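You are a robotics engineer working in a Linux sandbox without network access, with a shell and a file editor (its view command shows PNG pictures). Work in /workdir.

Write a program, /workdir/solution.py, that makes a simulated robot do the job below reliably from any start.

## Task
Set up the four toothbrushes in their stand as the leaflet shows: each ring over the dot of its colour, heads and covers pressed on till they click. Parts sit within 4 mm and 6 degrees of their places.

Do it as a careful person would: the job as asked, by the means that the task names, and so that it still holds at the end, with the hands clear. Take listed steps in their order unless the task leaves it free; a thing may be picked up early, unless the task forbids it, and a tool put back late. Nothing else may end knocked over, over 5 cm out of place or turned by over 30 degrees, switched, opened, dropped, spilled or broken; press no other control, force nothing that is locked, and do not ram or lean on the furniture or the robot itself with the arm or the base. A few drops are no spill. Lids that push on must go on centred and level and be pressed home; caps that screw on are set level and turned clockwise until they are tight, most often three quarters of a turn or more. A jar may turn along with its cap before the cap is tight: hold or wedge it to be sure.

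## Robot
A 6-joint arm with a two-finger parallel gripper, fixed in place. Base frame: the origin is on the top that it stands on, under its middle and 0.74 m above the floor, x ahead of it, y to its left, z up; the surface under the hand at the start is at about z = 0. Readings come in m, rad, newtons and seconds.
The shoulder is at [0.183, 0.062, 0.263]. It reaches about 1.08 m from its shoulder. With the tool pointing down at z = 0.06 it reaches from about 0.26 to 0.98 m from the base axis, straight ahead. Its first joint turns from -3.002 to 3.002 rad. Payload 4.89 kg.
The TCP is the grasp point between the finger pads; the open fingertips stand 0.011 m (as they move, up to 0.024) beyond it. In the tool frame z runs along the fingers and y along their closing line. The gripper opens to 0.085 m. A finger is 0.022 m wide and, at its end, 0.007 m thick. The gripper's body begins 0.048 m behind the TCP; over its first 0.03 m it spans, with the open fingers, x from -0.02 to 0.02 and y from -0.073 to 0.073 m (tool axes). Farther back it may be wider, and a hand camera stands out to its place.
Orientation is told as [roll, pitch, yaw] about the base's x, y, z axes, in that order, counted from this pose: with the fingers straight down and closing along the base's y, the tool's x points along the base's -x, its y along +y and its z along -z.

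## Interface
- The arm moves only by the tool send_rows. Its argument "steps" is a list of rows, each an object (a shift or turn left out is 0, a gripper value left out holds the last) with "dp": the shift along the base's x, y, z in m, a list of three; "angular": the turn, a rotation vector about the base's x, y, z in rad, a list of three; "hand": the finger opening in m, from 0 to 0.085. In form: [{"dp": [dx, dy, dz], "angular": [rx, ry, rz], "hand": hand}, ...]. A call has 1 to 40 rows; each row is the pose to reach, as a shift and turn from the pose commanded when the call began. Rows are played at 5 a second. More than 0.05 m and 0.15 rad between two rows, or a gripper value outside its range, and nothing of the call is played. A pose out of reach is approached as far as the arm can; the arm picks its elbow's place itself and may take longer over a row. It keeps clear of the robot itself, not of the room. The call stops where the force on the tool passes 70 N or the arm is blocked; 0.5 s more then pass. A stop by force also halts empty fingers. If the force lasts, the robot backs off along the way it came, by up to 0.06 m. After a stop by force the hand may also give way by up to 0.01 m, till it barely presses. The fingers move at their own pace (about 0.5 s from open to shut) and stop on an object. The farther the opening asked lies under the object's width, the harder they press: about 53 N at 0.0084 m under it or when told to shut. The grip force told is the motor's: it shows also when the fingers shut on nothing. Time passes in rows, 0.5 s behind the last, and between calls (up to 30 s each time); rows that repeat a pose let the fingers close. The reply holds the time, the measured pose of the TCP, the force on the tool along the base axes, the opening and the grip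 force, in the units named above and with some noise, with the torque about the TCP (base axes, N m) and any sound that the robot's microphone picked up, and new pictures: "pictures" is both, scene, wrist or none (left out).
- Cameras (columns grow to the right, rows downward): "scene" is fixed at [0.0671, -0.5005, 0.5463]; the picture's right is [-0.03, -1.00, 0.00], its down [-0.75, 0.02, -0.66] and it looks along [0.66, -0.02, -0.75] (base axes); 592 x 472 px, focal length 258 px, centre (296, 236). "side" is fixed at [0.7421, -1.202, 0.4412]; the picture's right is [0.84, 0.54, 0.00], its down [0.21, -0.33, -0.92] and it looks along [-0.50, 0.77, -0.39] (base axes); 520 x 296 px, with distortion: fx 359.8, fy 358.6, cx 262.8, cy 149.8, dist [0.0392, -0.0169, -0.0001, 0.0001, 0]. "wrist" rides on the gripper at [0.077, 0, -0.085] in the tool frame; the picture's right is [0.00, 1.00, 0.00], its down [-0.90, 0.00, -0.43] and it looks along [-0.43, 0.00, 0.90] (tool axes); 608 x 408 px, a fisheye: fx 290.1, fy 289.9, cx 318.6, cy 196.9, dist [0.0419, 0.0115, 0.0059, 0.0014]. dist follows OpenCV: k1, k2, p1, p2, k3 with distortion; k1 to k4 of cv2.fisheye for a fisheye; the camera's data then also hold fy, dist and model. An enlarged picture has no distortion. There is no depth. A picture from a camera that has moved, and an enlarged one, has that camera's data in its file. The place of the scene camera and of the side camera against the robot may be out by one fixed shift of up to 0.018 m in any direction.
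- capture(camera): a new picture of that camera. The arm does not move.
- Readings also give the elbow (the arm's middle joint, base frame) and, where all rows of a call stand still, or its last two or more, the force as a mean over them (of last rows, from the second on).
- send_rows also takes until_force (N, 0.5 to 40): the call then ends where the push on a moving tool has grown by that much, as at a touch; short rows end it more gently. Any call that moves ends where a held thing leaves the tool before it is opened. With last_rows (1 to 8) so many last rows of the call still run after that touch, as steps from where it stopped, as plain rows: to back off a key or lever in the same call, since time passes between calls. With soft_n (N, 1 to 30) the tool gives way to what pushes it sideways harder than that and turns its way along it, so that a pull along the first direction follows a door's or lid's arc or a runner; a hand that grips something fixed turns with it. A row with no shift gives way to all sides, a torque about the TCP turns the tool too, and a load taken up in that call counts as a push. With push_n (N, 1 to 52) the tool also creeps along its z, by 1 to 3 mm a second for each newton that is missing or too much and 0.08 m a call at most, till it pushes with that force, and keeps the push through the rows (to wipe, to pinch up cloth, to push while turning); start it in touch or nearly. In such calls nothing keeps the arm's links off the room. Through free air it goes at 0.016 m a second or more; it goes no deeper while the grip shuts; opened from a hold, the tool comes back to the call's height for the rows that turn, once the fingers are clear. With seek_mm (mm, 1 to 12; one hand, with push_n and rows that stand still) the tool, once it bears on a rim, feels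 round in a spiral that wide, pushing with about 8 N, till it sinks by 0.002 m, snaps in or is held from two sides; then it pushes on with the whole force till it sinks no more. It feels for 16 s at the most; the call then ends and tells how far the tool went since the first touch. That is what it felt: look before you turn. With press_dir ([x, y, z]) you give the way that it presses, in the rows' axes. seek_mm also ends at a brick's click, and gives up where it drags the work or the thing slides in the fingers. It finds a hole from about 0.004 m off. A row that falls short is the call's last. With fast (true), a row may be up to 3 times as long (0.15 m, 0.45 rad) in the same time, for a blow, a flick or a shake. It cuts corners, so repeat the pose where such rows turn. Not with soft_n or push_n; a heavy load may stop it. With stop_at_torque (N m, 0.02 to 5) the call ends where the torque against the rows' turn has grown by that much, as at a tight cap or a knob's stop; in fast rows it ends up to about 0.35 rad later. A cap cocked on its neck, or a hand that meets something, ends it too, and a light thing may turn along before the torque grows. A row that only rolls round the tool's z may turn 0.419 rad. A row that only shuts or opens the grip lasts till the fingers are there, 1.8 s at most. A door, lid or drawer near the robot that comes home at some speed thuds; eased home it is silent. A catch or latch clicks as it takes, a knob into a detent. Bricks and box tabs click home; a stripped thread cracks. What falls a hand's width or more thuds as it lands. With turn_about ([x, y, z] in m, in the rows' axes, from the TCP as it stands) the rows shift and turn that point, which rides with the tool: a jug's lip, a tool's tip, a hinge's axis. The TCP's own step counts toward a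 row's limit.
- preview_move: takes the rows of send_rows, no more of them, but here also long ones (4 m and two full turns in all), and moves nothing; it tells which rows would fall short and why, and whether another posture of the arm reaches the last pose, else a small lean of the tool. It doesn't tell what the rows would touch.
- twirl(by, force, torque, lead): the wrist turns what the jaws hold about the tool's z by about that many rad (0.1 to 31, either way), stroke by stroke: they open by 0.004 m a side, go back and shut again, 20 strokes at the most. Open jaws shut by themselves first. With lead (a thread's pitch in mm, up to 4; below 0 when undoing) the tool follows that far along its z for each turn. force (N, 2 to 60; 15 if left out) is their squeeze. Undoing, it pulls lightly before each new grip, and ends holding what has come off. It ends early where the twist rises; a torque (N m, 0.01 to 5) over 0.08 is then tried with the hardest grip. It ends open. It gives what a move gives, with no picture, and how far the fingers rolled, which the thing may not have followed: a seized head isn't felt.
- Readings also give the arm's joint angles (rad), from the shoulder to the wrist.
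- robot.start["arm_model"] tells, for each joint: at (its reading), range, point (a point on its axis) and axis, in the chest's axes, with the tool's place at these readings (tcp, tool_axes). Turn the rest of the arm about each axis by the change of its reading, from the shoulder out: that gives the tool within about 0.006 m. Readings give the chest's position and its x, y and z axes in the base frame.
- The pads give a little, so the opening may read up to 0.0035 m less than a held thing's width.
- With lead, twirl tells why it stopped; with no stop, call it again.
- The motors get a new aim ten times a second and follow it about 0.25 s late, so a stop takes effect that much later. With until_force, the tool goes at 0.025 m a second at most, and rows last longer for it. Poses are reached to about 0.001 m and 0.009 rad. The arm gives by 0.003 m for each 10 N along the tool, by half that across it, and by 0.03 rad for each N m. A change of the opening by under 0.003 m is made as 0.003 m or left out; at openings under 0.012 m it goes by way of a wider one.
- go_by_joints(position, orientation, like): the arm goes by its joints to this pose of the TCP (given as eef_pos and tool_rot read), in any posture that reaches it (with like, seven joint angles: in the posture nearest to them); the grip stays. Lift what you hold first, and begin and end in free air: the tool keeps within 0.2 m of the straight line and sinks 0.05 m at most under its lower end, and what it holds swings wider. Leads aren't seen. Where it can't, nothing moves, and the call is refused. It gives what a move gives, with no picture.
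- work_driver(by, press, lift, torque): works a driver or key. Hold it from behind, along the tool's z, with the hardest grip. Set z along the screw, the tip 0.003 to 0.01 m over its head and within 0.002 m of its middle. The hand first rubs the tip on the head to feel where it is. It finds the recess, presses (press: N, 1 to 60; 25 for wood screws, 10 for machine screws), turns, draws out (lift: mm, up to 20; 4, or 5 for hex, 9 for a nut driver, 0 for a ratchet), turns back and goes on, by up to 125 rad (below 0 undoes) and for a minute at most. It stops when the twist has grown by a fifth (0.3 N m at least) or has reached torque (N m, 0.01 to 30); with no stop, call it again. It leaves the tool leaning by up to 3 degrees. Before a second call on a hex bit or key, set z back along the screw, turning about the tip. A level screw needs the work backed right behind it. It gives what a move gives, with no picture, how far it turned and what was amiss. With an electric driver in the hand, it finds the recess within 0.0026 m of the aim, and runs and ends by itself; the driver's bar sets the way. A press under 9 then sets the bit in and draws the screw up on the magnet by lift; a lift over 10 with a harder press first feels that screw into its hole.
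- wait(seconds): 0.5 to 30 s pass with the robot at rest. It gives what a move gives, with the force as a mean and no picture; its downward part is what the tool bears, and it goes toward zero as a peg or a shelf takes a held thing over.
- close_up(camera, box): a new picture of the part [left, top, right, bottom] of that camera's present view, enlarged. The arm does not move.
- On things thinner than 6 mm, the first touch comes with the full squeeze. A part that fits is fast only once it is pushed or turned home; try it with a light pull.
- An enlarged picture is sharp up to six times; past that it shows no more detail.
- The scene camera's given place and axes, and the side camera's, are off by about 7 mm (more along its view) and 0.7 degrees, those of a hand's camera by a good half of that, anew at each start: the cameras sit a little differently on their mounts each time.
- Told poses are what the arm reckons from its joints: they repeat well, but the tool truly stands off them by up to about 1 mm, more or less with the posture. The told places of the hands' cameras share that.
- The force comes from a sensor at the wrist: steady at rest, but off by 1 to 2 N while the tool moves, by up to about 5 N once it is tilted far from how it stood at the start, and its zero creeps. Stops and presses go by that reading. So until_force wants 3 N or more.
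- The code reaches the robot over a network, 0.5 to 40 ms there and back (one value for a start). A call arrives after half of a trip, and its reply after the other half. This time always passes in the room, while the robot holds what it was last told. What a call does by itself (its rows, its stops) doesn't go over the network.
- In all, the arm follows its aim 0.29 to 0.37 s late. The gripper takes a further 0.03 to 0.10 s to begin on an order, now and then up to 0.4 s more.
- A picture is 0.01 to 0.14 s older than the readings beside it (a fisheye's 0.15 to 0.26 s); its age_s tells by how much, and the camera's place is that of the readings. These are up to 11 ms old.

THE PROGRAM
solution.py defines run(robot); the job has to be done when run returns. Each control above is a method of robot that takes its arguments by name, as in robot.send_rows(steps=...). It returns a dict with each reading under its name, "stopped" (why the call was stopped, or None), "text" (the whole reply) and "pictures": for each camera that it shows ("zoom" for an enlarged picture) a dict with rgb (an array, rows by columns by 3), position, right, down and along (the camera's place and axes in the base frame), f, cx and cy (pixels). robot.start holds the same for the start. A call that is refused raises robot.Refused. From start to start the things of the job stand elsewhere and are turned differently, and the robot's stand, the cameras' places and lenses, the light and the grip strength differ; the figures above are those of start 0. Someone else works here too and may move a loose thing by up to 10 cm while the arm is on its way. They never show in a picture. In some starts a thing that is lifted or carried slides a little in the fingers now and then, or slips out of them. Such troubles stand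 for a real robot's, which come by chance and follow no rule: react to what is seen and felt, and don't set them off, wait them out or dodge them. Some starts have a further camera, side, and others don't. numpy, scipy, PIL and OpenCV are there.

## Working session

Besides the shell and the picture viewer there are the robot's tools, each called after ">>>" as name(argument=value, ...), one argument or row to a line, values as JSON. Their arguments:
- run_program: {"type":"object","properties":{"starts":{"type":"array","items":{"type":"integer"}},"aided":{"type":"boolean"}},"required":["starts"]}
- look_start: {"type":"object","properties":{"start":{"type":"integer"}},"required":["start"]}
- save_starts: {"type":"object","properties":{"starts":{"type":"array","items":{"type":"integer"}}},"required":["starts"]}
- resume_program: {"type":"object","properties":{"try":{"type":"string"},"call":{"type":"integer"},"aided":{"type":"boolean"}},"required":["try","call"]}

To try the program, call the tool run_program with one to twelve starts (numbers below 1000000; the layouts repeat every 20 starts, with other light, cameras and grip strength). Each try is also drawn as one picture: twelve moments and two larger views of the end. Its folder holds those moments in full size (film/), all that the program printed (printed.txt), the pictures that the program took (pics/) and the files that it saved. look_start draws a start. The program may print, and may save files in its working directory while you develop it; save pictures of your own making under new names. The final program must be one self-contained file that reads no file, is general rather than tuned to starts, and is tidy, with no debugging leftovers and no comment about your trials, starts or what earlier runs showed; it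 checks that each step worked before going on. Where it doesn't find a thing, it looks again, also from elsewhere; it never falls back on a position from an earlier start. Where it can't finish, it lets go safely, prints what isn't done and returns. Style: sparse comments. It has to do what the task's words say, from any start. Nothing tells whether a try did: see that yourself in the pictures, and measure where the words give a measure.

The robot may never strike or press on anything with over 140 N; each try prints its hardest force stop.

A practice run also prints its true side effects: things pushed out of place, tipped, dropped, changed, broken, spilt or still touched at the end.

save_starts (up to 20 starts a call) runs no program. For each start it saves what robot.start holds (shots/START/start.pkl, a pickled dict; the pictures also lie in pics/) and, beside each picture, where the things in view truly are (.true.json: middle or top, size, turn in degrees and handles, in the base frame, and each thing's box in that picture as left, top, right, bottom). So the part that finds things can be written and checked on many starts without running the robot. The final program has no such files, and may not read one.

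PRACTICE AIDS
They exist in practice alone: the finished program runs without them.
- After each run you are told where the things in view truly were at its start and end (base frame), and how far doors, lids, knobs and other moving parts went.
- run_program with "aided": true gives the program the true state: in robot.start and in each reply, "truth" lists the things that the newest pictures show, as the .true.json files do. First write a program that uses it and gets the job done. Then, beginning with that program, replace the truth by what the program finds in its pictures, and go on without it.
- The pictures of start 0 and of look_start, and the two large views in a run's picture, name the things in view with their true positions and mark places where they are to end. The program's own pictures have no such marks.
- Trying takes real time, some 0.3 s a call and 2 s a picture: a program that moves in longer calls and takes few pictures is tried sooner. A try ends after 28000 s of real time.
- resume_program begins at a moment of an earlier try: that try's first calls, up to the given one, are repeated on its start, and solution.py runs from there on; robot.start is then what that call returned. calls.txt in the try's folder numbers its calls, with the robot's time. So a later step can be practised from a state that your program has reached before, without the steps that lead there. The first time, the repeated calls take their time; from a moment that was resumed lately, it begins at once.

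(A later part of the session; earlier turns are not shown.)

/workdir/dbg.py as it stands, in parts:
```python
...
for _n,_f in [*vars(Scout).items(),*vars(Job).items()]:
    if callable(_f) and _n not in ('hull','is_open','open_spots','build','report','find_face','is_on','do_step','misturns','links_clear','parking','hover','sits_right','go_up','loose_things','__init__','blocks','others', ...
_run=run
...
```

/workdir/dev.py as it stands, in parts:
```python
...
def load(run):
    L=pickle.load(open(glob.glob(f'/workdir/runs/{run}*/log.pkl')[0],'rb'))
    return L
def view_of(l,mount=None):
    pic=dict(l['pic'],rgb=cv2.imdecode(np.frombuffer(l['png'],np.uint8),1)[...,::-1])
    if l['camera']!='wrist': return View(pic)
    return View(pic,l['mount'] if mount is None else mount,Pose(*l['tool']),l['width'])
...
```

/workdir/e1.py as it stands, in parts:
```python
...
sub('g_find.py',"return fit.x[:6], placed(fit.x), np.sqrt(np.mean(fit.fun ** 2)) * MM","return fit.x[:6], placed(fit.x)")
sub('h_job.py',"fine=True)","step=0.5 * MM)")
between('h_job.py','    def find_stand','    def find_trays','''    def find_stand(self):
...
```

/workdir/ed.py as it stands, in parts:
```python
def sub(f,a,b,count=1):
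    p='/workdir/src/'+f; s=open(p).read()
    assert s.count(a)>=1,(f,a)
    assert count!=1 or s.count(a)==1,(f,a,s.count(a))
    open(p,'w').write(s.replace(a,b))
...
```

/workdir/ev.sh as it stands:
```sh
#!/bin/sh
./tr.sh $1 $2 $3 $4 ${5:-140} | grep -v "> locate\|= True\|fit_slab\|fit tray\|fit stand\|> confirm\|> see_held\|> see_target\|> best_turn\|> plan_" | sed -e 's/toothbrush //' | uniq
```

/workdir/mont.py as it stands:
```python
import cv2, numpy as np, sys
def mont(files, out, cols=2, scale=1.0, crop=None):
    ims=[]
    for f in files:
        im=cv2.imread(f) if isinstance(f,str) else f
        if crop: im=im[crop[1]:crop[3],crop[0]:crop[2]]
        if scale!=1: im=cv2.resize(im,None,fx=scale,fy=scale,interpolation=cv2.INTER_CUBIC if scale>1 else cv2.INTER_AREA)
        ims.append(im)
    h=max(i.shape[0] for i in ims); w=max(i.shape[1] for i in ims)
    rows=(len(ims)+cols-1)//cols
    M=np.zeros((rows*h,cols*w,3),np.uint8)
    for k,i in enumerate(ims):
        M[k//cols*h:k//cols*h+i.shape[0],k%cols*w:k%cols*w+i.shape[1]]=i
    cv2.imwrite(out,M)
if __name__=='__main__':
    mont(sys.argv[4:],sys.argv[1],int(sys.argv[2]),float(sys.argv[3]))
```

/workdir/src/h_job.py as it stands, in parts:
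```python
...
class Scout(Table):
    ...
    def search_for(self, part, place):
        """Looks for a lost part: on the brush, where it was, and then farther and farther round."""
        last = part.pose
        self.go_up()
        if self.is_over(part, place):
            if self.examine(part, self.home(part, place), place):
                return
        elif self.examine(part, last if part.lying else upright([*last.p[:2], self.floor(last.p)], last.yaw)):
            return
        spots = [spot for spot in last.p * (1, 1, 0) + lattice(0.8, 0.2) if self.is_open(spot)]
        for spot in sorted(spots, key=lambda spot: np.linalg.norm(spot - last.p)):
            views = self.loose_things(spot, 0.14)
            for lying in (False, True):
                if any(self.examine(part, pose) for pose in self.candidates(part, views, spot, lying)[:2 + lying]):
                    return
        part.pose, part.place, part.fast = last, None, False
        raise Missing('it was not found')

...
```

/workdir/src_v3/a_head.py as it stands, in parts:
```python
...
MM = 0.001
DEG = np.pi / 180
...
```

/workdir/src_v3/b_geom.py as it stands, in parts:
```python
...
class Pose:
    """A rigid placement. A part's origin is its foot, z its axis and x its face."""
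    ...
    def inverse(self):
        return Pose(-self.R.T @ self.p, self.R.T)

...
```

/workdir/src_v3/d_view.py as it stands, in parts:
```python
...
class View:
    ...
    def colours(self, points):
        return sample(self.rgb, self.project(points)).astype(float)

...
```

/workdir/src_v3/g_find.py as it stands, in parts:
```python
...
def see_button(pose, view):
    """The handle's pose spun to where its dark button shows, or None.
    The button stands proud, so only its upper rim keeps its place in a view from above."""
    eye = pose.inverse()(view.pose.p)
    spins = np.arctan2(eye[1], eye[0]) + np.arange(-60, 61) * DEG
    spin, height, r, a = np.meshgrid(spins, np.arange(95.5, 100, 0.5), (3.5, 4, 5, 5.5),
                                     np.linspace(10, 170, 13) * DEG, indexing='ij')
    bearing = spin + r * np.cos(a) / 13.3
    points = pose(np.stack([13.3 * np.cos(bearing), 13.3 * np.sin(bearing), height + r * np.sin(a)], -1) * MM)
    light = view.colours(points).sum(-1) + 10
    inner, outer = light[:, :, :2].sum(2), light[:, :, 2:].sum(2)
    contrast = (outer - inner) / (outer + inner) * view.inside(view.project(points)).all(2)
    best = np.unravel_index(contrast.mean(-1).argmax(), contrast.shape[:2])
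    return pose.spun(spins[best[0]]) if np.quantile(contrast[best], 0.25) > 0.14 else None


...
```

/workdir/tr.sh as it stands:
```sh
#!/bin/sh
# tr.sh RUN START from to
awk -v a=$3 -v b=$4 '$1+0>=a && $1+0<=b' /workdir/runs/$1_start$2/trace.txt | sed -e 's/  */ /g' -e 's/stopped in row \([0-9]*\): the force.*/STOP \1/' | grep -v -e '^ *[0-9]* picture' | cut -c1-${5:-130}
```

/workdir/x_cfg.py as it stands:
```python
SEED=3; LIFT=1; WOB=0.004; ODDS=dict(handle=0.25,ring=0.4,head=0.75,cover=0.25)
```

```bash
cd /workdir; cat > /tmp/e.py <<'EOF'
from ed import *
sub('h_job.py','[:2 + lying]','[:2]')
EOF
echo "SEED=5; LIFT=0.25; WOB=0.003; ODDS=dict(handle=0.12,ring=0.25,head=0.3,cover=0.25)" > x_cfg.py; sed -i "s/('hull','is_open',/('hull','is_taken','can_stand_up','is_over','is_open',/" dbg.py; ./go.sh "dbg.py x_cfg.py x_drop.py"
```

```text
built
```

>>> run_program(
  starts=[1,3,8,11,13,15],
  aided=true,
)

```text
start 1: the program ran to its end; ended at 3102 s after 1031 calls; force stops 0; side effects: none; picture: runs/032_start1/film.png
truly, at the start (base frame, m): toothbrush stand middle [0.238, -0.542, 0.018], turned 73.0 degrees; toothbrush handle middle [0.197, -0.93, 0.078], turned 90.0 degrees; blue marker ring middle [0.243, -0.785, 0.008], turned -2.0 degrees; toothbrush handle middle [0.197, -0.87, 0.078], turned 90.0 degrees; pink marker ring middle [0.273, -0.93, 0.008], turned 90.0 degrees; toothbrush handle middle [0.197, -0.81, 0.078], turned 90.0 degrees; green marker ring middle [0.273, -0.75, 0.008], turned 90.0 degrees; toothbrush handle middle [0.197, -0.75, 0.078], turned 90.0 degrees; orange marker ring middle [0.339, -0.781, 0.004], turned -108.0 degrees; sonic brush head middle [0.268, -0.352, 0.037], turned 84.0 degrees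; travel cover middle [0.191, -0.343, 0.047], turned 84.0 degrees; sonic brush head middle [0.274, -0.292, 0.037], turned 84.0 degrees; travel cover middle [0.198, -0.284, 0.047], turned 84.0 degrees; sonic brush head middle [0.281, -0.232, 0.037], turned 84.0 degrees; travel cover middle [0.204, -0.224, 0.047], turned 84.0 degrees; sonic brush head middle [0.287, -0.173, 0.037], turned 84.0 degrees
truly, at the end (base frame, m): toothbrush stand middle [0.238, -0.542, 0.018], turned 73.0 degrees; toothbrush handle middle [0.265, -0.455, 0.082], turned 72.0 degrees; blue marker ring middle [0.236, -0.756, 0.008], turned 6.0 degrees; toothbrush handle middle [0.246, -0.514, 0.082], turned 72.0 degrees; pink marker ring middle [0.273, -0.93, 0.008], turned 90.0 degrees; toothbrush handle middle [0.21, -0.665, 0.069], turned 77.0 degrees; green marker ring middle [0.246, -0.514, 0.13], turned 45.0 degrees; toothbrush handle middle [0.211, -0.622, 0.082], turned 75.0 degrees; orange marker ring middle [0.265, -0.454, 0.13], turned -115.0 degrees; sonic brush head middle [0.247, -0.514, 0.168], turned 73.0 degrees; travel cover middle [0.246, -0.514, 0.163], turned 62.0 degrees; sonic brush head middle [0.265, -0.455, 0.168], turned 72.0 degrees; travel cover middle [0.265, -0.455, 0.163], turned 4.0 degrees; sonic brush head middle [0.281, -0.232, 0.037], turned 84.0 degrees; travel cover middle [0.204, -0.224, 0.047], turned 84.0 degrees; sonic brush head middle [0.287, -0.173, 0.037], turned 84.0 degrees
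The handle of the blue brush is not done: there is no way to take hold of it.
The ring of the blue brush is not done: test drop.
The head of the blue brush is not done: it was not put on.
The cover of the blue brush is not done: it was not put on.
The handle of the pink brush is not done: the arm could not get there.
The ring of the pink brush is not done: it was not put on.
The head of the pink brush is not done: it was not put on.
The cover of the pink brush is not done: it was not put on.
real 4028 s, cpu 1503 s, pictures 350

start 3: the program ran to its end; ended at 3711 s after 1232 calls; force stops 22, the hardest at 122 N; side effects: tb ring1 on the floor; tb head1 on the floor; tb cover1 on the floor; tb handle2 on the floor; picture: runs/032_start3/film.png
truly, at the start (base frame, m): toothbrush stand middle [0.357, -0.539, 0.018], turned 174.0 degrees; toothbrush handle middle [0.31, -0.85, 0.078], turned 97.0 degrees; blue marker ring middle [0.498, -0.742, 0.004], turned 157.0 degrees; toothbrush handle middle [0.302, -0.79, 0.078], turned 97.0 degrees; pink marker ring middle [0.385, -0.841, 0.008], turned 97.0 degrees; toothbrush handle middle [0.295, -0.731, 0.078], turned 97.0 degrees; green marker ring middle [0.363, -0.662, 0.008], turned 97.0 degrees; toothbrush handle middle [0.288, -0.671, 0.078], turned 97.0 degrees; orange marker ring middle [0.461, -0.805, 0.004], turned 15.0 degrees; sonic brush head middle [0.374, -0.3, 0.037], turned 90.0 degrees; travel cover middle [0.297, -0.3, 0.047], turned 90.0 degrees; sonic brush head middle [0.374, -0.24, 0.037], turned 90.0 degrees; travel cover middle [0.297, -0.24, 0.047], turned 90.0 degrees; sonic brush head middle [0.374, -0.18, 0.037], turned 90.0 degrees; travel cover middle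 [0.297, -0.18, 0.047], turned 90.0 degrees; sonic brush head middle [0.374, -0.12, 0.037], turned 90.0 degrees
truly, at the end (base frame, m): toothbrush stand middle [0.358, -0.539, 0.018], turned 175.0 degrees; toothbrush handle middle [0.268, -0.532, 0.082], turned 176.0 degrees; blue marker ring middle [0.448, -0.546, 0.13], turned -118.0 degrees; toothbrush handle middle [0.328, -0.538, 0.082], turned 175.0 degrees; pink marker ring middle [1.001, -0.228, -0.727], turned -67.0 degrees; toothbrush handle middle [0.956, -0.248, -0.727], turned -67.0 degrees; green marker ring middle [0.328, -0.538, 0.13], turned -167.0 degrees; toothbrush handle middle [0.448, -0.547, 0.082], turned 174.0 degrees; orange marker ring middle [0.268, -0.533, 0.13], turned 170.0 degrees; sonic brush head middle [0.448, -0.546, 0.168], turned 174.0 degrees; travel cover middle [0.448, -0.547, 0.163], turned 163.0 degrees; sonic brush head middle [1.036, -0.214, -0.726], turned -67.0 degrees; travel cover middle [1.031, -0.216, -0.727], turned 113.0 degrees; sonic brush head middle [0.328, -0.537, 0.168], turned 174.0 degrees; travel cover middle [0.268, -0.532, 0.163], turned 90.0 degrees; sonic brush head middle [0.268, -0.532, 0.168], turned 177.0 degrees
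The handle of the pink brush is not done: it was not found.
The ring of the pink brush is not done: it does not sit right.
The head of the pink brush is not done: it does not sit right.
The cover of the pink brush is not done: test drop.
real 5005 s, cpu 1780 s, pictures 379

start 8: the program ran to its end; ended at 644 s after 416 calls; force stops 0; side effects: none; picture: runs/032_start8/film.png
truly, at the start (base frame, m): toothbrush stand middle [0.394, -0.481, 0.018], turned 126.0 degrees; toothbrush handle middle [0.297, -0.88, 0.078], turned 90.0 degrees; blue marker ring middle [0.373, -0.76, 0.008], turned 90.0 degrees; toothbrush handle middle [0.297, -0.82, 0.078], turned 90.0 degrees; pink marker ring middle [0.373, -0.88, 0.008], turned 90.0 degrees; toothbrush handle middle [0.297, -0.76, 0.078], turned 90.0 degrees; green marker ring middle [0.373, -0.7, 0.008], turned 90.0 degrees; toothbrush handle middle [0.297, -0.7, 0.078], turned 90.0 degrees; orange marker ring middle [0.457, -0.798, 0.004], turned 159.0 degrees; sonic brush head middle [0.374, -0.3, 0.037], turned 90.0 degrees; travel cover middle [0.297, -0.3, 0.047], turned 90.0 degrees; sonic brush head middle [0.374, -0.24, 0.037], turned 90.0 degrees; travel cover middle [0.297, -0.24, 0.047], turned 90.0 degrees; sonic brush head middle [0.374, -0.18, 0.037], turned 90.0 degrees; travel cover middle [0.297, -0.18, 0.047], turned 90.0 degrees; sonic brush head middle [0.374, -0.12, 0.037], turned 90.0 degrees
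truly, at the end (base frame, m): toothbrush stand middle [0.394, -0.481, 0.018], turned 126.0 degrees; toothbrush handle middle [0.341, -0.409, 0.082], turned 125.0 degrees; blue marker ring middle [0.446, -0.555, 0.13], turned 105.0 degrees; toothbrush handle middle [0.376, -0.456, 0.082], turned 125.0 degrees; pink marker ring middle [0.412, -0.507, 0.13], turned 143.0 degrees; toothbrush handle middle [0.411, -0.507, 0.082], turned 125.0 degrees; green marker ring middle [0.376, -0.457, 0.13], turned 107.0 degrees; toothbrush handle middle [0.446, -0.555, 0.082], turned 126.0 degrees; orange marker ring middle [0.341, -0.409, 0.13], turned -176.0 degrees; sonic brush head middle [0.447, -0.554, 0.168], turned 125.0 degrees; travel cover middle [0.446, -0.554, 0.163], turned 45.0 degrees; sonic brush head middle [0.412, -0.506, 0.168], turned 125.0 degrees; travel cover middle [0.411, -0.507, 0.163], turned 34.0 degrees; sonic brush head middle [0.377, -0.456, 0.168], turned 126.0 degrees; travel cover middle [0.376, -0.456, 0.163], turned 34.0 degrees; sonic brush head middle [0.342, -0.408, 0.168], turned 125.0 degrees
real 835 s, cpu 35 s, pictures 105

start 11: the program ran to its end; ended at 698 s after 424 calls; force stops 0; side effects: none; picture: runs/032_start11/film.png
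truly, at the start (base frame, m): toothbrush stand middle [0.329, -0.568, 0.018], turned 7.0 degrees; toothbrush handle middle [0.281, -0.871, 0.078], turned 83.0 degrees; blue marker ring middle [0.393, -0.78, 0.008], turned -85.0 degrees; toothbrush handle middle [0.289, -0.811, 0.078], turned 83.0 degrees; pink marker ring middle [0.356, -0.88, 0.008], turned 83.0 degrees; toothbrush handle middle [0.297, -0.752, 0.078], turned 83.0 degrees; green marker ring middle [0.38, -0.702, 0.008], turned 83.0 degrees; toothbrush handle middle [0.304, -0.692, 0.078], turned 83.0 degrees; orange marker ring middle [0.387, -0.818, 0.008], turned -2.0 degrees; sonic brush head middle [0.374, -0.3, 0.037], turned 90.0 degrees; travel cover middle [0.297, -0.3, 0.047], turned 90.0 degrees; sonic brush head middle [0.374, -0.24, 0.037], turned 90.0 degrees; travel cover middle [0.297, -0.24, 0.047], turned 90.0 degrees; sonic brush head middle [0.374, -0.18, 0.037], turned 90.0 degrees; travel cover middle [0.297, -0.18, 0.047], turned 90.0 degrees; sonic brush head middle [0.374, -0.12, 0.037], turned 90.0 degrees
truly, at the end (base frame, m): toothbrush stand middle [0.329, -0.568, 0.018], turned 7.0 degrees; toothbrush handle middle [0.418, -0.557, 0.082], turned 6.0 degrees; blue marker ring middle [0.24, -0.578, 0.13], turned -170.0 degrees; toothbrush handle middle [0.359, -0.563, 0.082], turned 7.0 degrees; pink marker ring middle [0.299, -0.572, 0.13], turned 55.0 degrees; toothbrush handle middle [0.299, -0.571, 0.082], turned 7.0 degrees; green marker ring middle [0.358, -0.564, 0.13], turned 57.0 degrees; toothbrush handle middle [0.239, -0.578, 0.082], turned 5.0 degrees; orange marker ring middle [0.418, -0.557, 0.13], turned -95.0 degrees; sonic brush head middle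 [0.239, -0.578, 0.168], turned 6.0 degrees; travel cover middle [0.239, -0.578, 0.163], turned -9.0 degrees; sonic brush head middle [0.299, -0.572, 0.168], turned 6.0 degrees; travel cover middle [0.299, -0.571, 0.163], turned 6.0 degrees; sonic brush head middle [0.359, -0.564, 0.168], turned 6.0 degrees; travel cover middle [0.359, -0.563, 0.163], turned 6.0 degrees; sonic brush head middle [0.418, -0.558, 0.168], turned 6.0 degrees
real 895 s, cpu 41 s, pictures 102

start 13: the program ran to its end; ended at 938 s after 528 calls; force stops 0; side effects: none; picture: runs/032_start13/film.png
truly, at the start (base frame, m): toothbrush stand middle [0.353, -0.544, 0.018], turned 61.0 degrees; toothbrush handle middle [0.247, -0.93, 0.078], turned 90.0 degrees; blue marker ring middle [0.301, -0.837, 0.008], turned 124.0 degrees; toothbrush handle middle [0.247, -0.87, 0.078], turned 90.0 degrees; pink marker ring middle [0.323, -0.93, 0.008], turned 90.0 degrees; toothbrush handle middle [0.247, -0.81, 0.078], turned 90.0 degrees; green marker ring middle [0.323, -0.75, 0.008], turned 90.0 degrees; toothbrush handle middle [0.247, -0.75, 0.078], turned 90.0 degrees; orange marker ring middle [0.404, -0.768, 0.004], turned -126.0 degrees; sonic brush head middle [0.335, -0.355, 0.037], turned 95.0 degrees; travel cover middle [0.259, -0.362, 0.047], turned 95.0 degrees; sonic brush head middle [0.33, -0.295, 0.037], turned 95.0 degrees; travel cover middle [0.253, -0.302, 0.047], turned 95.0 degrees; sonic brush head middle [0.324, -0.235, 0.037], turned 95.0 degrees; travel cover middle [0.248, -0.242, 0.047], turned 95.0 degrees; sonic brush head middle [0.319, -0.176, 0.037], turned 95.0 degrees
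truly, at the end (base frame, m): toothbrush stand middle [0.353, -0.544, 0.018], turned 61.0 degrees; toothbrush handle middle [0.396, -0.465, 0.082], turned 61.0 degrees; blue marker ring middle [0.31, -0.624, 0.13], turned 15.0 degrees; toothbrush handle middle [0.367, -0.519, 0.082], turned 60.0 degrees; pink marker ring middle [0.339, -0.571, 0.13], turned 93.0 degrees; toothbrush handle middle [0.339, -0.571, 0.082], turned 61.0 degrees; green marker ring middle [0.367, -0.518, 0.13], turned 111.0 degrees; toothbrush handle middle [0.31, -0.624, 0.082], turned 62.0 degrees; orange marker ring middle [0.396, -0.466, 0.13], turned -157.0 degrees; sonic brush head middle [0.31, -0.625, 0.168], turned 61.0 degrees; travel cover middle [0.31, -0.624, 0.163], turned 51.0 degrees; sonic brush head middle [0.339, -0.572, 0.168], turned 61.0 degrees; travel cover middle [0.339, -0.571, 0.163], turned 61.0 degrees; sonic brush head middle [0.367, -0.519, 0.168], turned 61.0 degrees; travel cover middle [0.367, -0.519, 0.163], turned 61.0 degrees; sonic brush head middle [0.396, -0.466, 0.168], turned 61.0 degrees
real 1111 s, cpu 100 s, pictures 135

start 15: the program ran to its end; ended at 5492 s after 1785 calls; force stops 1, the hardest at 103 N; side effects: none; picture: runs/032_start15/film.png
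truly, at the start (base frame, m): toothbrush stand middle [0.345, -0.506, 0.018], turned -20.0 degrees; toothbrush handle middle [0.227, -0.842, 0.078], turned 77.0 degrees; blue marker ring middle [0.352, -0.743, 0.008], turned 51.0 degrees; toothbrush handle middle [0.241, -0.783, 0.078], turned 77.0 degrees; pink marker ring middle [0.301, -0.858, 0.008], turned 77.0 degrees; toothbrush handle middle [0.254, -0.725, 0.078], turned 77.0 degrees; green marker ring middle [0.341, -0.683, 0.008], turned 77.0 degrees; toothbrush handle middle [0.267, -0.666, 0.078], turned 77.0 degrees; orange marker ring middle [0.359, -0.824, 0.004], turned -17.0 degrees; sonic brush head middle [0.319, -0.305, 0.037], turned 85.0 degrees; travel cover middle [0.242, -0.298, 0.047], turned 85.0 degrees; sonic brush head middle [0.324, -0.245, 0.037], turned 85.0 degrees; travel cover middle [0.247, -0.238, 0.047], turned 85.0 degrees; sonic brush head middle [0.329, -0.185, 0.037], turned 85.0 degrees; travel cover middle [0.253, -0.178, 0.047], turned 85.0 degrees; sonic brush head middle [0.335, -0.125, 0.037], turned 85.0 degrees
truly, at the end (base frame, m): toothbrush stand middle [0.345, -0.506, 0.018], turned -20.0 degrees; toothbrush handle middle [0.429, -0.537, 0.082], turned -22.0 degrees; blue marker ring middle [0.231, -0.561, 0.013], turned 105.0 degrees; toothbrush handle middle [0.373, -0.517, 0.082], turned -20.0 degrees; pink marker ring middle [0.317, -0.495, 0.13], turned -28.0 degrees; toothbrush handle middle [0.317, -0.495, 0.082], turned -25.0 degrees; green marker ring middle [0.373, -0.517, 0.13], turned -22.0 degrees; toothbrush handle middle [0.184, -0.574, 0.013], turned -75.0 degrees; orange marker ring middle [0.429, -0.537, 0.13], turned -102.0 degrees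; sonic brush head middle [0.268, -0.552, 0.014], turned -75.0 degrees; travel cover middle [0.263, -0.553, 0.013], turned -75.0 degrees; sonic brush head middle [0.317, -0.496, 0.168], turned -15.0 degrees; travel cover middle [0.429, -0.537, 0.163], turned -112.0 degrees; sonic brush head middle [0.302, -0.321, 0.011], turned 169.0 degrees; travel cover middle [0.317, -0.495, 0.163], turned 76.0 degrees; sonic brush head middle [0.429, -0.537, 0.168], turned -22.0 degrees
The handle of the blue brush is not done: it was not found.
The ring of the blue brush is not done: the arm could not get there.
The head of the blue brush is not done: it does not sit right.
The cover of the blue brush is not done: test drop.
The head of the green brush is not done: there is no way to take hold of it.
The cover of the green brush is not done: it was not put on.
real 7638 s, cpu 3195 s, pictures 531
```

```bash
cd /workdir; python3 summ.py 032 | cut -c1-130 | awk '{k=$0; sub(/^[0-9]+ /,"",k); if(k==p){n++; next} if(n) print "   x" n+1; n=0; p=k; print}'
```

```text
== 032_start1
44 [handle 1] LET GO handle row 5 [ 214.5 -673.   285. ]
45 [handle 1] Dropped('test drop')
308 [handle 1] Trouble('the arm could not get there')
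   x11
498 [bluering 0] LET GO ring row 1 [ 233.9 -742.8  128.4]
499 [bluering 0] Dropped('test drop')
772 [handle 0] HemmedIn('there is no way to take hold of it')
   x11
972 [cover 3] LET GO cover row 12 [ 255.1 -432.8  297. ]
973 [cover 3] Dropped('test drop')
   handle 0: fit_on×12 search_for×1 review×11
   handle 1: fit_on×12 review×12 search_for×1
   bluering 0: review×1
   cover 3: fit_on×2 carry×2 review×1 search_for×1
== 032_start3
143 [orangering 3] Trouble('it is not where it was')
161 [orangering 3] LET GO ring row 2 [ 491.5 -889.5   67.8]
162 [orangering 3] Dropped('test drop')
325 [cover 1] LET GO cover row 11 [ 387.7 -541.9  304.2]
326 [cover 1] Dropped('test drop')
359 [cover 2] Trouble('the arm could not get there')
   x10
533 [cover 2] Trouble('it is not where it was')
548 [cover 3] LET GO cover row 10 [ 274.1 -458.9  296.8]
549 [cover 3] Dropped('test drop')
606 [cover 3] Trouble('the fingers met something on the way down')
   x2
667 [cover 3] slid 0.0090
677 [cover 3] Trouble('the arm could not get there')
690 [cover 3] Trouble('it is not where it was')
728 [cover 3] slid 0.0083
741 [cover 3] Trouble('it is not where it was')
1009 [handle 1] Missing('it was not found')
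   x2
   handle 1: fit_on×3 search_for×2 review×2
   orangering 3: fit_on×3 review×2 search_for×1
   cover 0: fit_on×2
   cover 1: review×1
   cover 2: fit_on×12 search_for×1 review×11
   cover 3: fit_on×7 carry×2 review×6 search_for×3 stand_up×5 park×4
== 032_start8
80 [handle 3] slid 0.0041
132 [greenring 2] Trouble('the fingers did not close on it')
153 [greenring 2] LET GO ring row 2 [ 382.7 -679.   108.7]
154 [greenring 2] Dropped('test drop')
   greenring 2: fit_on×3 review×2 carry×2 search_for×1
== 032_start11
176 [head 0] LET GO head row 7 [ 275.7 -502.1  207.8]
177 [head 0] Dropped('test drop')
305 [cover 0] LET GO cover row 3 [ 295.8 -299.4  128.6]
306 [cover 0] Dropped('test drop')
   head 0: fit_on×2 carry×2 review×1 search_for×1
   cover 0: fit_on×2 review×1 search_for×1
== 032_start13
92 [bluering 0] LET GO ring row 9 [ 300.4 -636.4  200.6]
93 [bluering 0] Dropped('test drop')
180 [orangering 3] LET GO ring row 2 [ 406.4 -765.2   66.1]
181 [orangering 3] Dropped('test drop')
220 [head 0] LET GO head row 2 [ 327.6 -422.1  163.1]
221 [head 0] Dropped('test drop')
326 [head 3] LET GO head row 1 [ 336.8 -247.6  135.9]
327 [head 3] Dropped('test drop')
387 [head 3] slid 0.0034
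   bluering 0: fit_on×2 carry×2 review×1 search_for×1
   orangering 3: fit_on×2 review×1
   head 0: fit_on×2 carry×2 review×1 search_for×1
   head 3: fit_on×2 carry×2 review×1 search_for×1 stand_up×1 park×2
== 032_start15
71 [handle 2] slid 0.0051
118 [bluering 0] LET GO ring row 2 [ 349.6 -738.6   69.7]
119 [bluering 0] Dropped('test drop')
139 [bluering 0] Trouble('it is not where it was')
   x2
195 [pinkring 1] LET GO ring row 29 [ 317.  -495.   200.5]
196 [pinkring 1] Dropped('test drop')
318 [head 1] LET GO head row 3 [ 322.3 -242.1   93.9]
319 [head 1] Dropped('test drop')
363 [head 2] LET GO head row 7 [ 345.2 -307.5  148.4]
364 [head 2] Dropped('test drop')
393 [head 2] HemmedIn('there is no way to take hold of it')
420 [head 2] Trouble('the fingers did not close on it')
   x2
456 [head 2] HemmedIn('there is no way to take hold of it')
483 [head 2] Trouble('the fingers met something on the way down')
   x2
524 [head 2] Trouble('the fingers did not close on it')
   x2
560 [head 2] HemmedIn('there is no way to take hold of it')
588 [head 2] Trouble('the fingers did not close on it')
604 [head 2] HemmedIn('there is no way to take hold of it')
675 [cover 0] LET GO cover row 25 [ 261.1 -473.7  305. ]
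676 [cover 0] Dropped('test drop')
954 [cover 1] Trouble('the arm could not get there')
   x2
1002 [cover 1] Missing('it was not found')
   x2
1595 [handle 0] Trouble('the arm could not get there')
   x3
1645 [handle 0] Missing('it was not found')
1660 [bluering 0] Trouble('the arm could not get there')
1719 [cover 1] LET GO cover row 11 [ 316.6 -496.5  306.5]
1720 [cover 1] Dropped('test drop')
   handle 0: fit_on×4 search_for×2 review×1
   handle 2: fit_on×2 twist×4
   bluering 0: fit_on×5 review×4
   pinkring 1: fit_on×2 carry×2 review×1 search_for×1
   head 1: fit_on×4 review×1 search_for×1 twist×2
   head 2: fit_on×12 review×12 search_for×4 stand_up×11 drag×4
   cover 0: review×1
   cover 1: fit_on×6 search_for×3 review×3 twist×2
```

```bash
cd /workdir; F='candidates .*ring\|button\|fit ring\|^ *[0-9]* = \[\|fit stem'; ./ev.sh 032 3 324 366 150 | grep -v "$F" | head -90
```

```text
324 . 3 rows [ 298.2 -239.5 80.3] F [-0.2 0.3 -0.6] w 25.7 
324 > put cover 1
325 . 5 rows [ 297.9 -238.8 128.6] F [-0.1 0.1 -1.1] w 25.7 
325 > carry cover 1
325 = -1.5708
325 LET GO cover row 11 [ 387.7 -541.9 304.2]
326 . 14 rows [ 388. -542.4 303.6] F [ 0.2 0.9 -0.6] w 31.6 thud 
326 ! Dropped('test drop')
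326 > recover cover 1 test drop
327 . 3 rows [ 388. -542.4 303.5] F [-0.3 1. -0.6] w 40.5 
327 > review
328 . 24 rows [ 399.2 -538.6 254.5] F [ 0.1 1.8 -0.5] w 85.3 
330 . 9 rows [ 378.9 -754.6 230.3] F [ 0.1 2.8 -0.3] w 85.3 
332 . 17 rows [ 377.5 -210.5 230.8] F [-0.3 1.7 -0.6] w 85.3 
333 > find_rings
333 > check_handle 1 4.6047
334 . 19 rows [ 390.3 -510. 252.3] F [ 0.6 1.5 -0.6] w 85.3 
335 fit handle [ 387.3 -543.1 7.3] yaw 83.6 tilt 0.1 share 0.62 | err [ 0.4 -1.1 -1.2] yaw -0.4 (tilt 0)
336 . 1 rows [ 391.8 -511.6 252.2] F [ 0. 1.8 -0.6] w 85.3 
337 fit handle [ 387.5 -543.1 7.3] yaw 83.6 tilt 0.0 share 0.63 | err [ 0.5 -1.2 -1.2] yaw -0.4 (tilt 0)
338 . 18 rows [ 378.4 -545.5 207.3] F [ 0.5 -0.7 -0.4] w 85.3 
339 fit handle [ 387.2 -541.8 7.3] yaw 83.5 tilt 0.0 share 0.68 | err [ 0.2 0.2 -1.2] yaw -0.5 (tilt 0)
340 . 21 rows [ 389.5 -546.7 230.3] F [ 0.1 1.5 -0.3] w 85.3 
341 . 12 rows [ 395.2 -546.7 208. ] F [-0.2 1.4 -0.7] w 85.3 
342 fit handle [ 387.6 -542.4 7.4] yaw 83.5 tilt 0.0 share 0.71 | err [ 0.6 -0.4 -1.1] yaw -0.5 (tilt 0)
343 . 21 rows [ 381.8 -538. 227.9] F [ 0.6 -0.1 -0.7] w 85.3 
344 . 5 rows [ 380.8 -536.8 207.7] F [ 0.3 0.2 -0.2] w 85.3 
345 fit handle [ 387.8 -542.3 7.4] yaw 83.6 tilt 0.0 share 0.65 | err [ 0.8 -0.3 -1.1] yaw -0.4 (tilt 0)
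346 . 20 rows [ 395.9 -537.9 207.4] F [-0.1 1.4 -0.4] w 85.3 
347 fit handle [ 387.1 -542.2 7.4] yaw 83.7 tilt 0.1 share 0.57 | err [ 0.1 -0.3 -1.1] yaw -0.3 (tilt 0)
348 . 23 rows [ 383.4 -562.5 241.7] F [ 0.5 -0.7 -1.2] w 85.3 
349 . 12 rows [ 379. -573.3 252.9] F [ 0.1 -0.3 -1.2] w 85.3 
350 fit handle [ 387.6 -541.7 7.4] yaw 83.7 tilt 0.0 share 0.69 | err [ 0.6 0.4 -1.1] yaw -0.3 (tilt 0)
350 > install handle 2
350 > install greenring 2
350 > install head 2
350 > install cover 2
350 > fit_on cover 2
350 > search_for cover 2
350 > examine cover
351 . 10 rows [ 379.9 -547.7 205.2] F [ 0.3 -0.5 -0.3] w 85.3 
352 fit cover [ 386.2 -542.8 36. ] yaw -6.1 tilt 0.0 share 0.21 | err [ -0.8 0.2 -86. ] yaw 2.9 (tilt 0)
352 fit cover [ 386.4 -545.5 36. ] yaw -6.7 tilt 13.3 share 0.34 | err [ -9.9 -5.9 -87.2] yaw 2.3 (tilt 0)
353 . 12 rows [ 369.4 -543.3 204.9] F [ 1.2 -0.1 -1.1] w 85.3 
354 fit cover [ 386.4 -541.6 36. ] yaw -6.7 tilt 0.0 share 0.25 | err [ -0.6 1.5 -86. ] yaw 2.3 (tilt 0)
354 fit cover [ 383.8 -542.4 36. ] yaw -5.9 tilt 13.8 share 0.34 | err [-11.1 7.2 -87.2] yaw 3.1 (tilt 0)
354 > pick cover
354 = grip [ 2.6 1.5 78.4] [30. 22. 0.]
355 . 19 rows [ 366.8 -529.8 217. ] F [ 0.1 2.5 -0.9] w 49.1 snap STOP 19
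356 . 8 rows [ 366.6 -528.9 215. ] F [ 0.2 2.6 -0.9] w 43.2 STOP 8
357 . 9 rows [ 367.2 -529.2 472.1] F [ 0.8 2.6 -0.9] w 40.5 
359 NEW travel cover [ 382. -544. 164.] 58.0 2
359 . 20 rows [ 366.2 -528.4 215.9] F [-0.1 2.5 -1.3] w 43.2 STOP 20
359 ! Trouble('the arm could not get there')
359 > recover cover 2 the arm could not get there
360 . 1 rows [ 366.3 -528.9 248.2] F [ 0.4 2.4 -1.3] w 40.5 
360 > review
361 . 8 rows [ 399.2 -539. 254.5] F [-0.4 2. -0.3] w 85.3 
363 . 9 rows [ 378.6 -754.3 229.6] F [ 0.1 2.4 -0.9] w 85.3 
365 . 17 rows [ 377.7 -210.6 231.3] F [-0.2 1.7 -0.9] w 85.3 
366 > find_rings
366 > check_handle 2 4.6047
```

```bash
cd /workdir; ./tr.sh 032 3 334 350 | grep "button" | tr '\n' ';'; grep -n "picture" runs/032_start3/trace.txt | awk '$1+0>0' | grep -E "^[0-9]+:(335|339|342|345) " ; F='candidates .*ring\|button\|fit ring\|^ *[0-9]* = \[\|fit stem'; ./ev.sh 032 1 44 75 150 | grep -v "$F" | head -50;  ./ev.sh 032 1 296 310 150 | grep -v "$F" | head -50
```

```text
335 button None ;337 button None ;339 button None ;342 button None ;345 button None ;347 button None ;350 button None ;999:335       picture 87
1011:339       picture 89
1018:342       picture 90
1025:345       picture 91
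 44 . 7 rows [ 196.6 -809.6 189.6] F [ 0.4 -0.2 -1.4] w 26.5 
 44 > carry handle 1
 44 = 0.0000
 44 LET GO handle row 5 [ 214.5 -673. 285. ]
 45 NEW handle [ 210. -665. 69.] 77.0 31
 45 NEW handle [ 211. -622. 82.] 75.0 5
 45 . 8 rows [ 223.5 -604.1 285.5] F [ 0. -0.1 -0.5] w 33.3 thud 
 45 ! Dropped('test drop')
 45 > recover handle 1 test drop
 46 . 3 rows [ 223.5 -604.2 285.5] F [ 0.2 -0.2 -0.4] w 37.2 
 46 > review
 47 . 23 rows [ 275.2 -544.9 257.6] F [0.2 0.3 0.1] w 85.3 
 48 . 4 rows [ 277.5 -542.8 256.4] F [ 0.3 0.4 -0.3] w 85.3 
 50 . 11 rows [ 274.1 -838.4 233.5] F [ 0.9 0.7 -0.5] w 85.3 
 52 . 18 rows [ 279.6 -259.5 233.6] F [ 0.1 0.5 -0.3] w 85.3 
 53 > find_rings
 54 . 16 rows [ 334. -768.3 221.5] F [ 0.6 0.9 -0.3] w 85.3 
 56 . 16 rows [ 313.4 -873.5 221.3] F [ 0.4 0.1 -0.3] w 85.3 
 57 > fit_on handle 1
 57 > search_for handle 1
 58 . 1 rows [ 313.2 -873.5 228.9] F [ 0.1 0. -1. ] w 85.3 
 58 > examine handle
 59 . 15 rows [ 214.5 -610.5 238.6] F [ 0.5 -0.6 -0.5] w 85.3 
 60 fit handle [ 221.7 -612.1 36. ] yaw -13.3 tilt 0.0 share 0.06 | err [10.7 9.9 27.5] yaw 1.7 (tilt 5)
 60 fit handle [ 227.4 -609.6 36. ] yaw -15.6 tilt 13.9 share 0.21 | err [ 1.2 3.5 25.3] yaw -0.6 (tilt 5)
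 60 = False
 61 . 10 rows [ 265.1 -674.4 222.2] F [ 0.5 0.5 -0.4] w 85.3 
 63 . 7 rows [ 265. -535.9 221.2] F [ 0.6 -0.4 -0.3] w 85.3 
 64 > candidates handle ['', ''] [ 223.7 -604.8 0. ] False
 64 fit handle [ 197.5 -721.7 4.4] yaw -0.0 tilt 0.0 share 0.14 | err [-12.5 -56.7 8.9] yaw 13.0 (tilt 31)
 64 fit handle [ 208.8 -671.8 0. ] yaw 0.0 tilt 0.0 share 0.16 | err [-1.2 -6.8 4.5] yaw 13.0 (tilt 31)
 64 fit handle [ 191.9 -663.9 -0. ] yaw 0.0 tilt 0.0 share 0.11 | err [-18.1 1.1 4.5] yaw 13.0 (tilt 31)
 64 fit handle [ 201.2 -688.3 -0. ] yaw -0.0 tilt 0.0 share 0.15 | err [ -8.8 -23.3 4.5] yaw 13.0 (tilt 31)
 64 fit handle [ 298.5 -510. 0. ] yaw 0.0 tilt 0.0 share 0.06 | err [ 87.5 112. -8.5] yaw 15.0 (tilt 5)
 64 fit handle [ 293.6 -695.6 -0. ] yaw -0.0 tilt 0.0 share 0.07 | err [ 83.6 -30.6 4.5] yaw 13.0 (tilt 31)
 64 fit handle [ 300.9 -695.4 -0. ] yaw 0.0 tilt 0.0 share 0.05 | err [ 90.9 -30.4 4.5] yaw 13.0 (tilt 31)
 64 fit handle [ 236.5 -614.3 36. ] yaw -0.0 tilt 0.0 share 0.09 | err [25.5 7.7 27.5] yaw 15.0 (tilt 5)
 64 > candidates handle ['', ''] [ 223.7 -604.8 0. ] True
 64 fit handle [ 179.7 -721.8 17.8] yaw -180.0 tilt 91.1 share 0.22 | err [ 43.2 -56.7 -52.5] yaw -167.0 (tilt 31)
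 64 fit handle [ 177.7 -641.2 17.9] yaw -80.0 tilt 89.4 share 0.16 | err [-19.7 -48.6 -50.3] yaw -67.0 (tilt 31)
 64 fit handle [ 214.6 -641.7 17.7] yaw 80.4 tilt 90.1 share 0.16 | err [ -8. -49.1 -51.4] yaw 93.4 (tilt 31)
 64 fit handle [ 175.1 -567.3 13.3] yaw -104.8 tilt 91.0 share 0.17 | err [-17.2 125.8 -70. ] yaw -89.8 (tilt 5)
 64 fit handle [ 229. -721.7 16.9] yaw 179.8 tilt 91.3 share 0.20 | err [ 92.5 -57.1 -53.8] yaw -167.2 (tilt 31)
 64 fit handle [ 280.4 -600.7 13.5] yaw -104.9 tilt 90.1 share 0.11 | err [ 88.3 92.4 -68.6] yaw -89.9 (tilt 5)
 64 fit handle [ 210.4 -587.9 49.5] yaw 89.6 tilt 91.2 share 0.13 | err [ -0.5 3.6 -21. ] yaw 102.6 (tilt 31)
 64 fit handle [ 283.9 -574.7 13.4] yaw 70.4 tilt 89.3 share 0.14 | err [ 97.2 116.7 -67.7] yaw 85.4 (tilt 5)
 64 > examine handle
 65 . 15 rows [ 242.6 -738.7 163.8] F [0.6 0. 0.6] w 85.3 
 67 . 19 rows [ 241.8 -705.5 162.9] F [ 0.2 0.2 -0.3] w 85.3 
 68 fit handle [ 182.8 -735.9 17.2] yaw -176.8 tilt 95.5 share 0.22 | err [ 45.7 -65.8 -58.9] yaw -163.8 (tilt 31)
296 . 29 rows [ -16.9 -520.5 393. ] F [ 0.6 -0.4 -0.6] w 85.3 
297 fit handle [-626.6 -476.4 -0. ] yaw 0.0 tilt 0.0 share 0.70 | err [-837.6 145.6 -8.5] yaw 15.0 (tilt 5)
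298 . 22 rows [ -16.6 -520.5 393. ] F [ 0.7 -0.6 -0.3] w 85.3 
299 . 22 rows [ -16.7 -520.5 393. ] F [ 0.4 -0.4 -0.5] w 85.3 
300 . 4 rows [ -16.7 -520.7 469.8] F [ 0.5 -0.3 -0.5] w 85.3 
302 . 28 rows [ -18.5 -522.5 392. ] F [ 0.6 -0.6 0.1] w 85.3 
303 fit handle [-628.2 -476.8 -0. ] yaw -0.0 tilt 0.0 share 0.60 | err [-839.2 145.2 -8.5] yaw 15.0 (tilt 5)
303 > pick handle
303 = grip [ -4.7 4.7 112.1] [135. 32. 0.]
304 . 25 rows [ -18.4 -522.5 392.1] F [ 0.6 -0.4 0. ] w 37.2 
305 . 25 rows [ -18.4 -522.5 392.1] F [ 0.8 -0.3 0.1] w 37.2 
306 . 4 rows [ -18.4 -521.5 469.6] F [ 0.4 -0.6 -0.5] w 37.2 
308 . 32 rows [ -14.4 -521.1 388.3] F [ 0.9 -0.4 0.6] w 37.2 
308 ! Trouble('the arm could not get there')
308 > recover handle 1 the arm could not get there
308 > review
309 . 21 rows [ 278.4 -542.1 256.7] F [0.6 0.6 0.2] w 85.3 
```

```bash
cd /workdir; python3 - <<'EOF'
from dev import *
ims=[]
for run,ids in (('032_start3',[87,89,90]),('032_start1',[None])):
    L=load(run)
    if ids==[None]: ids=[i for i,l in enumerate(L) if l['n'] in (60,62,297)]
    for i in ids:
        v=view_of(L[i]); ims.append(cv2.resize(v.rgb[...,::-1],(480,480)))
mont(ims,'v/a.png',3)
EOF
```

```text
(no output)
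```

View /workdir/v/a.png

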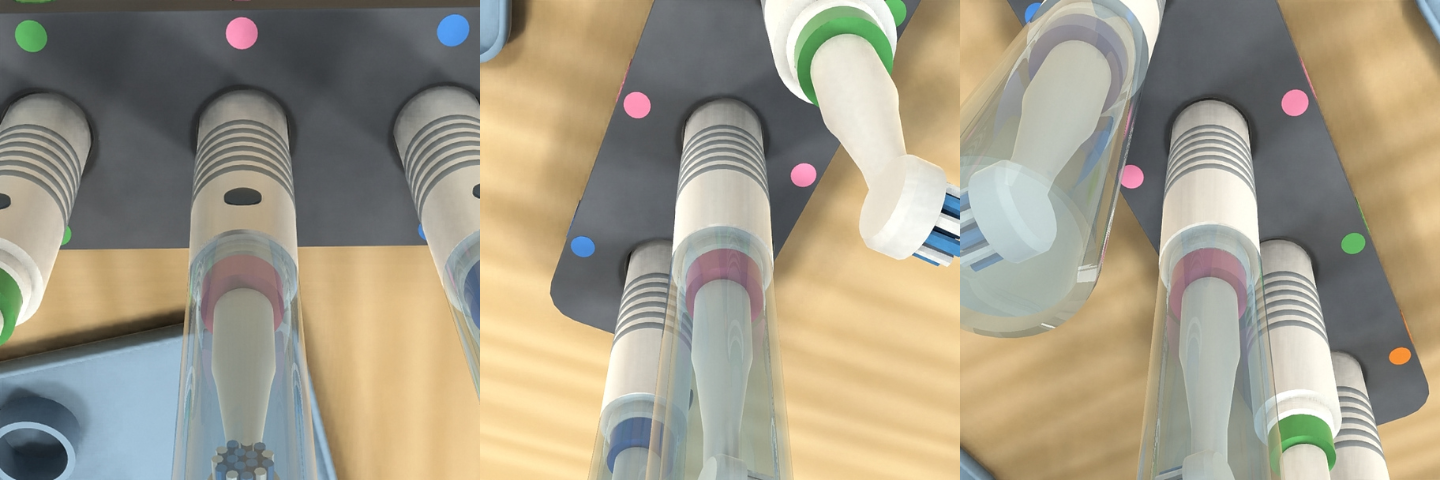

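```bash
cd /workdir; cat bt5.py; python3 - <<'EOF'
from dev import *
L=load('032_start3')
for i in (87,88,93):
    v=view_of(L[i]); n,p,R,q=L[i]['fits'][0]; pose=Pose(p,R)
    eye = pose.inverse()(v.pose.p)
    spins = np.arctan2(eye[1], eye[0]) + np.arange(-60, 61) * DEG
    H=np.arange(92, 106, 0.5)
    spin, height, r, a = np.meshgrid(spins, H, (3.5, 4, 5, 5.5), np.linspace(10, 170, 13) * DEG, indexing='ij')
    bearing = spin + r * np.cos(a) / 13.3
    points = pose(np.stack([13.3 * np.cos(bearing), 13.3 * np.sin(bearing), height + r * np.sin(a)], -1) * MM)
    light = v.colours(points).sum(-1) + 10
    inner, outer = light[:, :, :2].sum(2), light[:, :, 2:].sum(2)
    contrast = (outer - inner) / (outer + inner)
    best = np.unravel_index(contrast.mean(-1).argmax(), contrast.shape[:2])
    print(i,eye*1000,spins[best[0]]/DEG,H[best[1]],contrast[best])
EOF
```

```text
from dev import *
E=[];n=0
for d in sorted(glob.glob('/workdir/runs/02[36]_start*')):
    for i,l in enumerate(pickle.load(open(d+'/log.pkl','rb'))):
        F=[f for f in l['fits'] if f[0]=='handle' and f[3]>0.34]
        if not F or not l['truth'] or l['camera']!='wrist': continue
        _,p,R,q=max(F,key=lambda f:f[3]); pose=Pose(p,R); T=[t for t in l['truth'] if 'handle' in t['name']]
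        if pose.tilt>0.3 or not T: continue
        t=min(T,key=lambda t:np.linalg.norm(t['centre']-pose.at(0.0735)))
        if np.linalg.norm(t['centre']-pose.at(0.0735))>0.004: continue
        o=see_button(pose,view_of(l)); n+=1
        if o:
            E.append(wrap(o.yaw+np.pi/2-t["yaw"]*DEG)/DEG)
            if abs(E[-1])>3.5: print(d[-11:],i,l["held"] and l["held"][0],round(E[-1]),end="; ")
E=np.array(E); print(n,len(E),E.mean(),E.std(),np.sort(np.abs(E))[-8:])
87 [123.11  -0.91 318.99] -0.42313069413504606 94.0 [0.42 0.44 0.49 0.49 0.47 0.48 0.47 0.48 0.49 0.49 0.5  0.48 0.43]
88 [123.03  -2.2  317.58] -0.025953467581971413 94.0 [0.42 0.44 0.48 0.49 0.48 0.47 0.48 0.51 0.49 0.53 0.51 0.46 0.42]
93 [-121.7    20.04  318.82] 117.6474373365474 95.0 [ 0.01  0.   -0.   -0.    0.01  0.    0.   -0.    0.    0.01  0.01  0.02  0.03]
```

```bash
cd /workdir; sed -i "s#runs/02\[36\]_start\*#runs/03[01]_start*#" bt5.py; export OMP_NUM_THREADS=1 OPENBLAS_NUM_THREADS=1; python3 bt5.py; sed -i 's/np.arange(95.5, 100, 0.5)/np.arange(91.5, 103, 0.5)/' src/g_find.py; python3 bt5.py; for r in runs/030_start3[4-9]; do grep -c "button None" $r/trace.txt; done | tr '\n' ' '
```

```text
603 505 0.174194259907942 0.6838334461913126 [1.91 1.98 2.   2.05 2.1  2.2  3.34 3.37]
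603 526 0.15663812569445257 0.7049742236770642 [2.05 2.07 2.1  2.18 2.2  2.53 3.34 3.37]
0 0 0 0 0 5 
```

```bash
cd /workdir; F='candidates .*ring\|button\|fit ring\|^ *[0-9]* = \[\|fit stem'; ./ev.sh 032 1 288 297 150 | grep -v "$F" | tail -22; echo; ./ev.sh 032 15 674 700 150 | grep -v "$F" | head -14; echo ...; grep -n "STOP\|force" runs/032_start15/trace.txt | grep -v "push on" | head -5; grep "NEW" runs/032_start15/trace.txt | awk '$1>675' | head -12 | cut -c1-100
```

```text
288 . 4 rows [ -52.7 -517.1 470. ] F [ 0.6 0.3 -0.3] w 85.3 
290 . 28 rows [ -6.5 -484.7 414.1] F [ 0.8 -0.3 0.2] w 85.3 
291 > candidates handle ['', ''] [-576.3 -404.8 0. ] False
291 fit handle [-473.4 -479. -0. ] yaw 0.0 tilt 0.0 share 0.30 | err [-684.3 143. -8.5] yaw 15.0 (tilt 5)
291 fit handle [-497.8 -479.9 0. ] yaw -0.0 tilt 0.0 share 0.20 | err [-708.8 142.1 -8.5] yaw 15.0 (tilt 5)
291 fit handle [-674.3 -443.7 0. ] yaw 0.0 tilt 0.0 share 0.26 | err [-885.3 178.3 -8.5] yaw 15.0 (tilt 5)
291 fit handle [-629.4 -467.9 -0. ] yaw 0.0 tilt 0.1 share 0.28 | err [-840.4 154. -8.5] yaw 15.0 (tilt 5)
291 fit handle [-450.1 -479.1 0. ] yaw -0.0 tilt 0.0 share 0.24 | err [-661.1 142.8 -8.5] yaw 15.0 (tilt 5)
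291 fit handle [-522.9 -331.6 0. ] yaw -0.0 tilt 0.0 share 0.18 | err [-733.9 290.4 -8.5] yaw 15.0 (tilt 5)
291 fit handle [-581.3 -464.6 0. ] yaw 0.0 tilt 0.0 share 0.17 | err [-792.3 157.4 -8.5] yaw 15.0 (tilt 5)
291 fit handle [-453.4 -366.5 -0. ] yaw -0.0 tilt 0.0 share 0.15 | err [-664.4 255.5 -8.5] yaw 15.0 (tilt 5)
291 > examine handle
292 . 22 rows [ -6.3 -484.7 414. ] F [ 0.8 -0.5 0. ] w 85.3 
293 . 22 rows [ -6.3 -484.7 414. ] F [ 1. -0.4 0.1] w 85.3 
294 . 4 rows [ -6.3 -484.4 469.4] F [ 0.4 -0.4 -0.1] w 85.3 
296 . 29 rows [ -16.9 -520.5 393. ] F [ 0.6 -0.4 -0.6] w 85.3 
297 fit handle [-626.6 -476.4 -0. ] yaw 0.0 tilt 0.0 share 0.70 | err [-837.6 145.6 -8.5] yaw 15.0 (tilt 5)

674 . 3 rows [ 235.2 -285. 80.6] F [0.3 0.2 0.5] w 25.7 
674 > put cover 0
675 . 5 rows [ 235.2 -284.1 128. ] F [ 0.5 0.3 -0.2] w 25.7 
675 > carry cover 0
675 = -1.3963
675 LET GO cover row 25 [ 261.1 -473.7 305. ]
676 . 28 rows [ 260.8 -474.5 305.4] F [1.1 0.4 0. ] w 31.7 
676 ! Dropped('test drop')
676 > recover cover 0 test drop
677 . 3 rows [ 260.8 -474.5 305.4] F [1.1 0.4 0.3] w 40.3 
677 > review
678 . 10 rows [ 386.7 -505.8 254.2] F [1.2 0.6 0.6] w 85.2 
680 . 10 rows [ 326.3 -761. 229.7] F [1.5 0.6 0.4] w 85.2 
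682 . 17 rows [ 328.7 -205.6 230.5] F [ 1.2 -0.2 0.7] w 85.2 
...
108: 37       . 11 rows [ 260.4 -473.7  118.5] F [ 0.5 -0.5  1.5] w 26.4  stopped in row 11: the force on the tool changed by as much as was ask
165: 57       . 11 rows [ 316.9 -495.2  119. ] F [-0.1 -0.3  1.1] w 26.4  stopped in row 11: the force on the tool changed by as much as was ask
232: 77       . 11 rows [ 373.5 -518.1  121.9] F [ 0.3 -0.3  1.2] w 26.4  stopped in row 11: the force on the tool changed by as much as was ask
342:108       . 11 rows [ 429.4 -536.4  118.9] F [0.4 0.5 1.2] w 26.4  stopped in row 11: the force on the tool changed by as much as was ask
612:185       . 5 rows [ 261.  -475.3  151.9] F [0.6 0.2 1.1] w 18.0  stopped in row 5: the force on the tool changed by as much as was aske
711        NEW blue marker ring [ 251. -466.  131.] 52.0 7
711        NEW toothbrush handle [ 256. -470.   82.] -23.0 7
711        NEW sonic brush head [ 247. -461.  168.] -31.0 12
711        NEW travel cover [ 245. -460.  164.] -149.0 13
1009       NEW blue marker ring [ 256. -484.  131.] 45.0 6
1009       NEW toothbrush handle [ 258. -480.   82.] -21.0 6
1009       NEW sonic brush head [ 254. -488.  168.] -37.0 6
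1009       NEW travel cover [ 253. -490.  165.] -133.0 11
1015      NEW blue marker ring [ 265. -479.  131.] 46.0 3
1015      NEW sonic brush head [ 266. -482.  168.] -36.0 4
1015      NEW travel cover [ 267. -481.  165.] -130.0 5
1656      NEW sonic brush head [ 265. -474.  168.] -23.0 5
```

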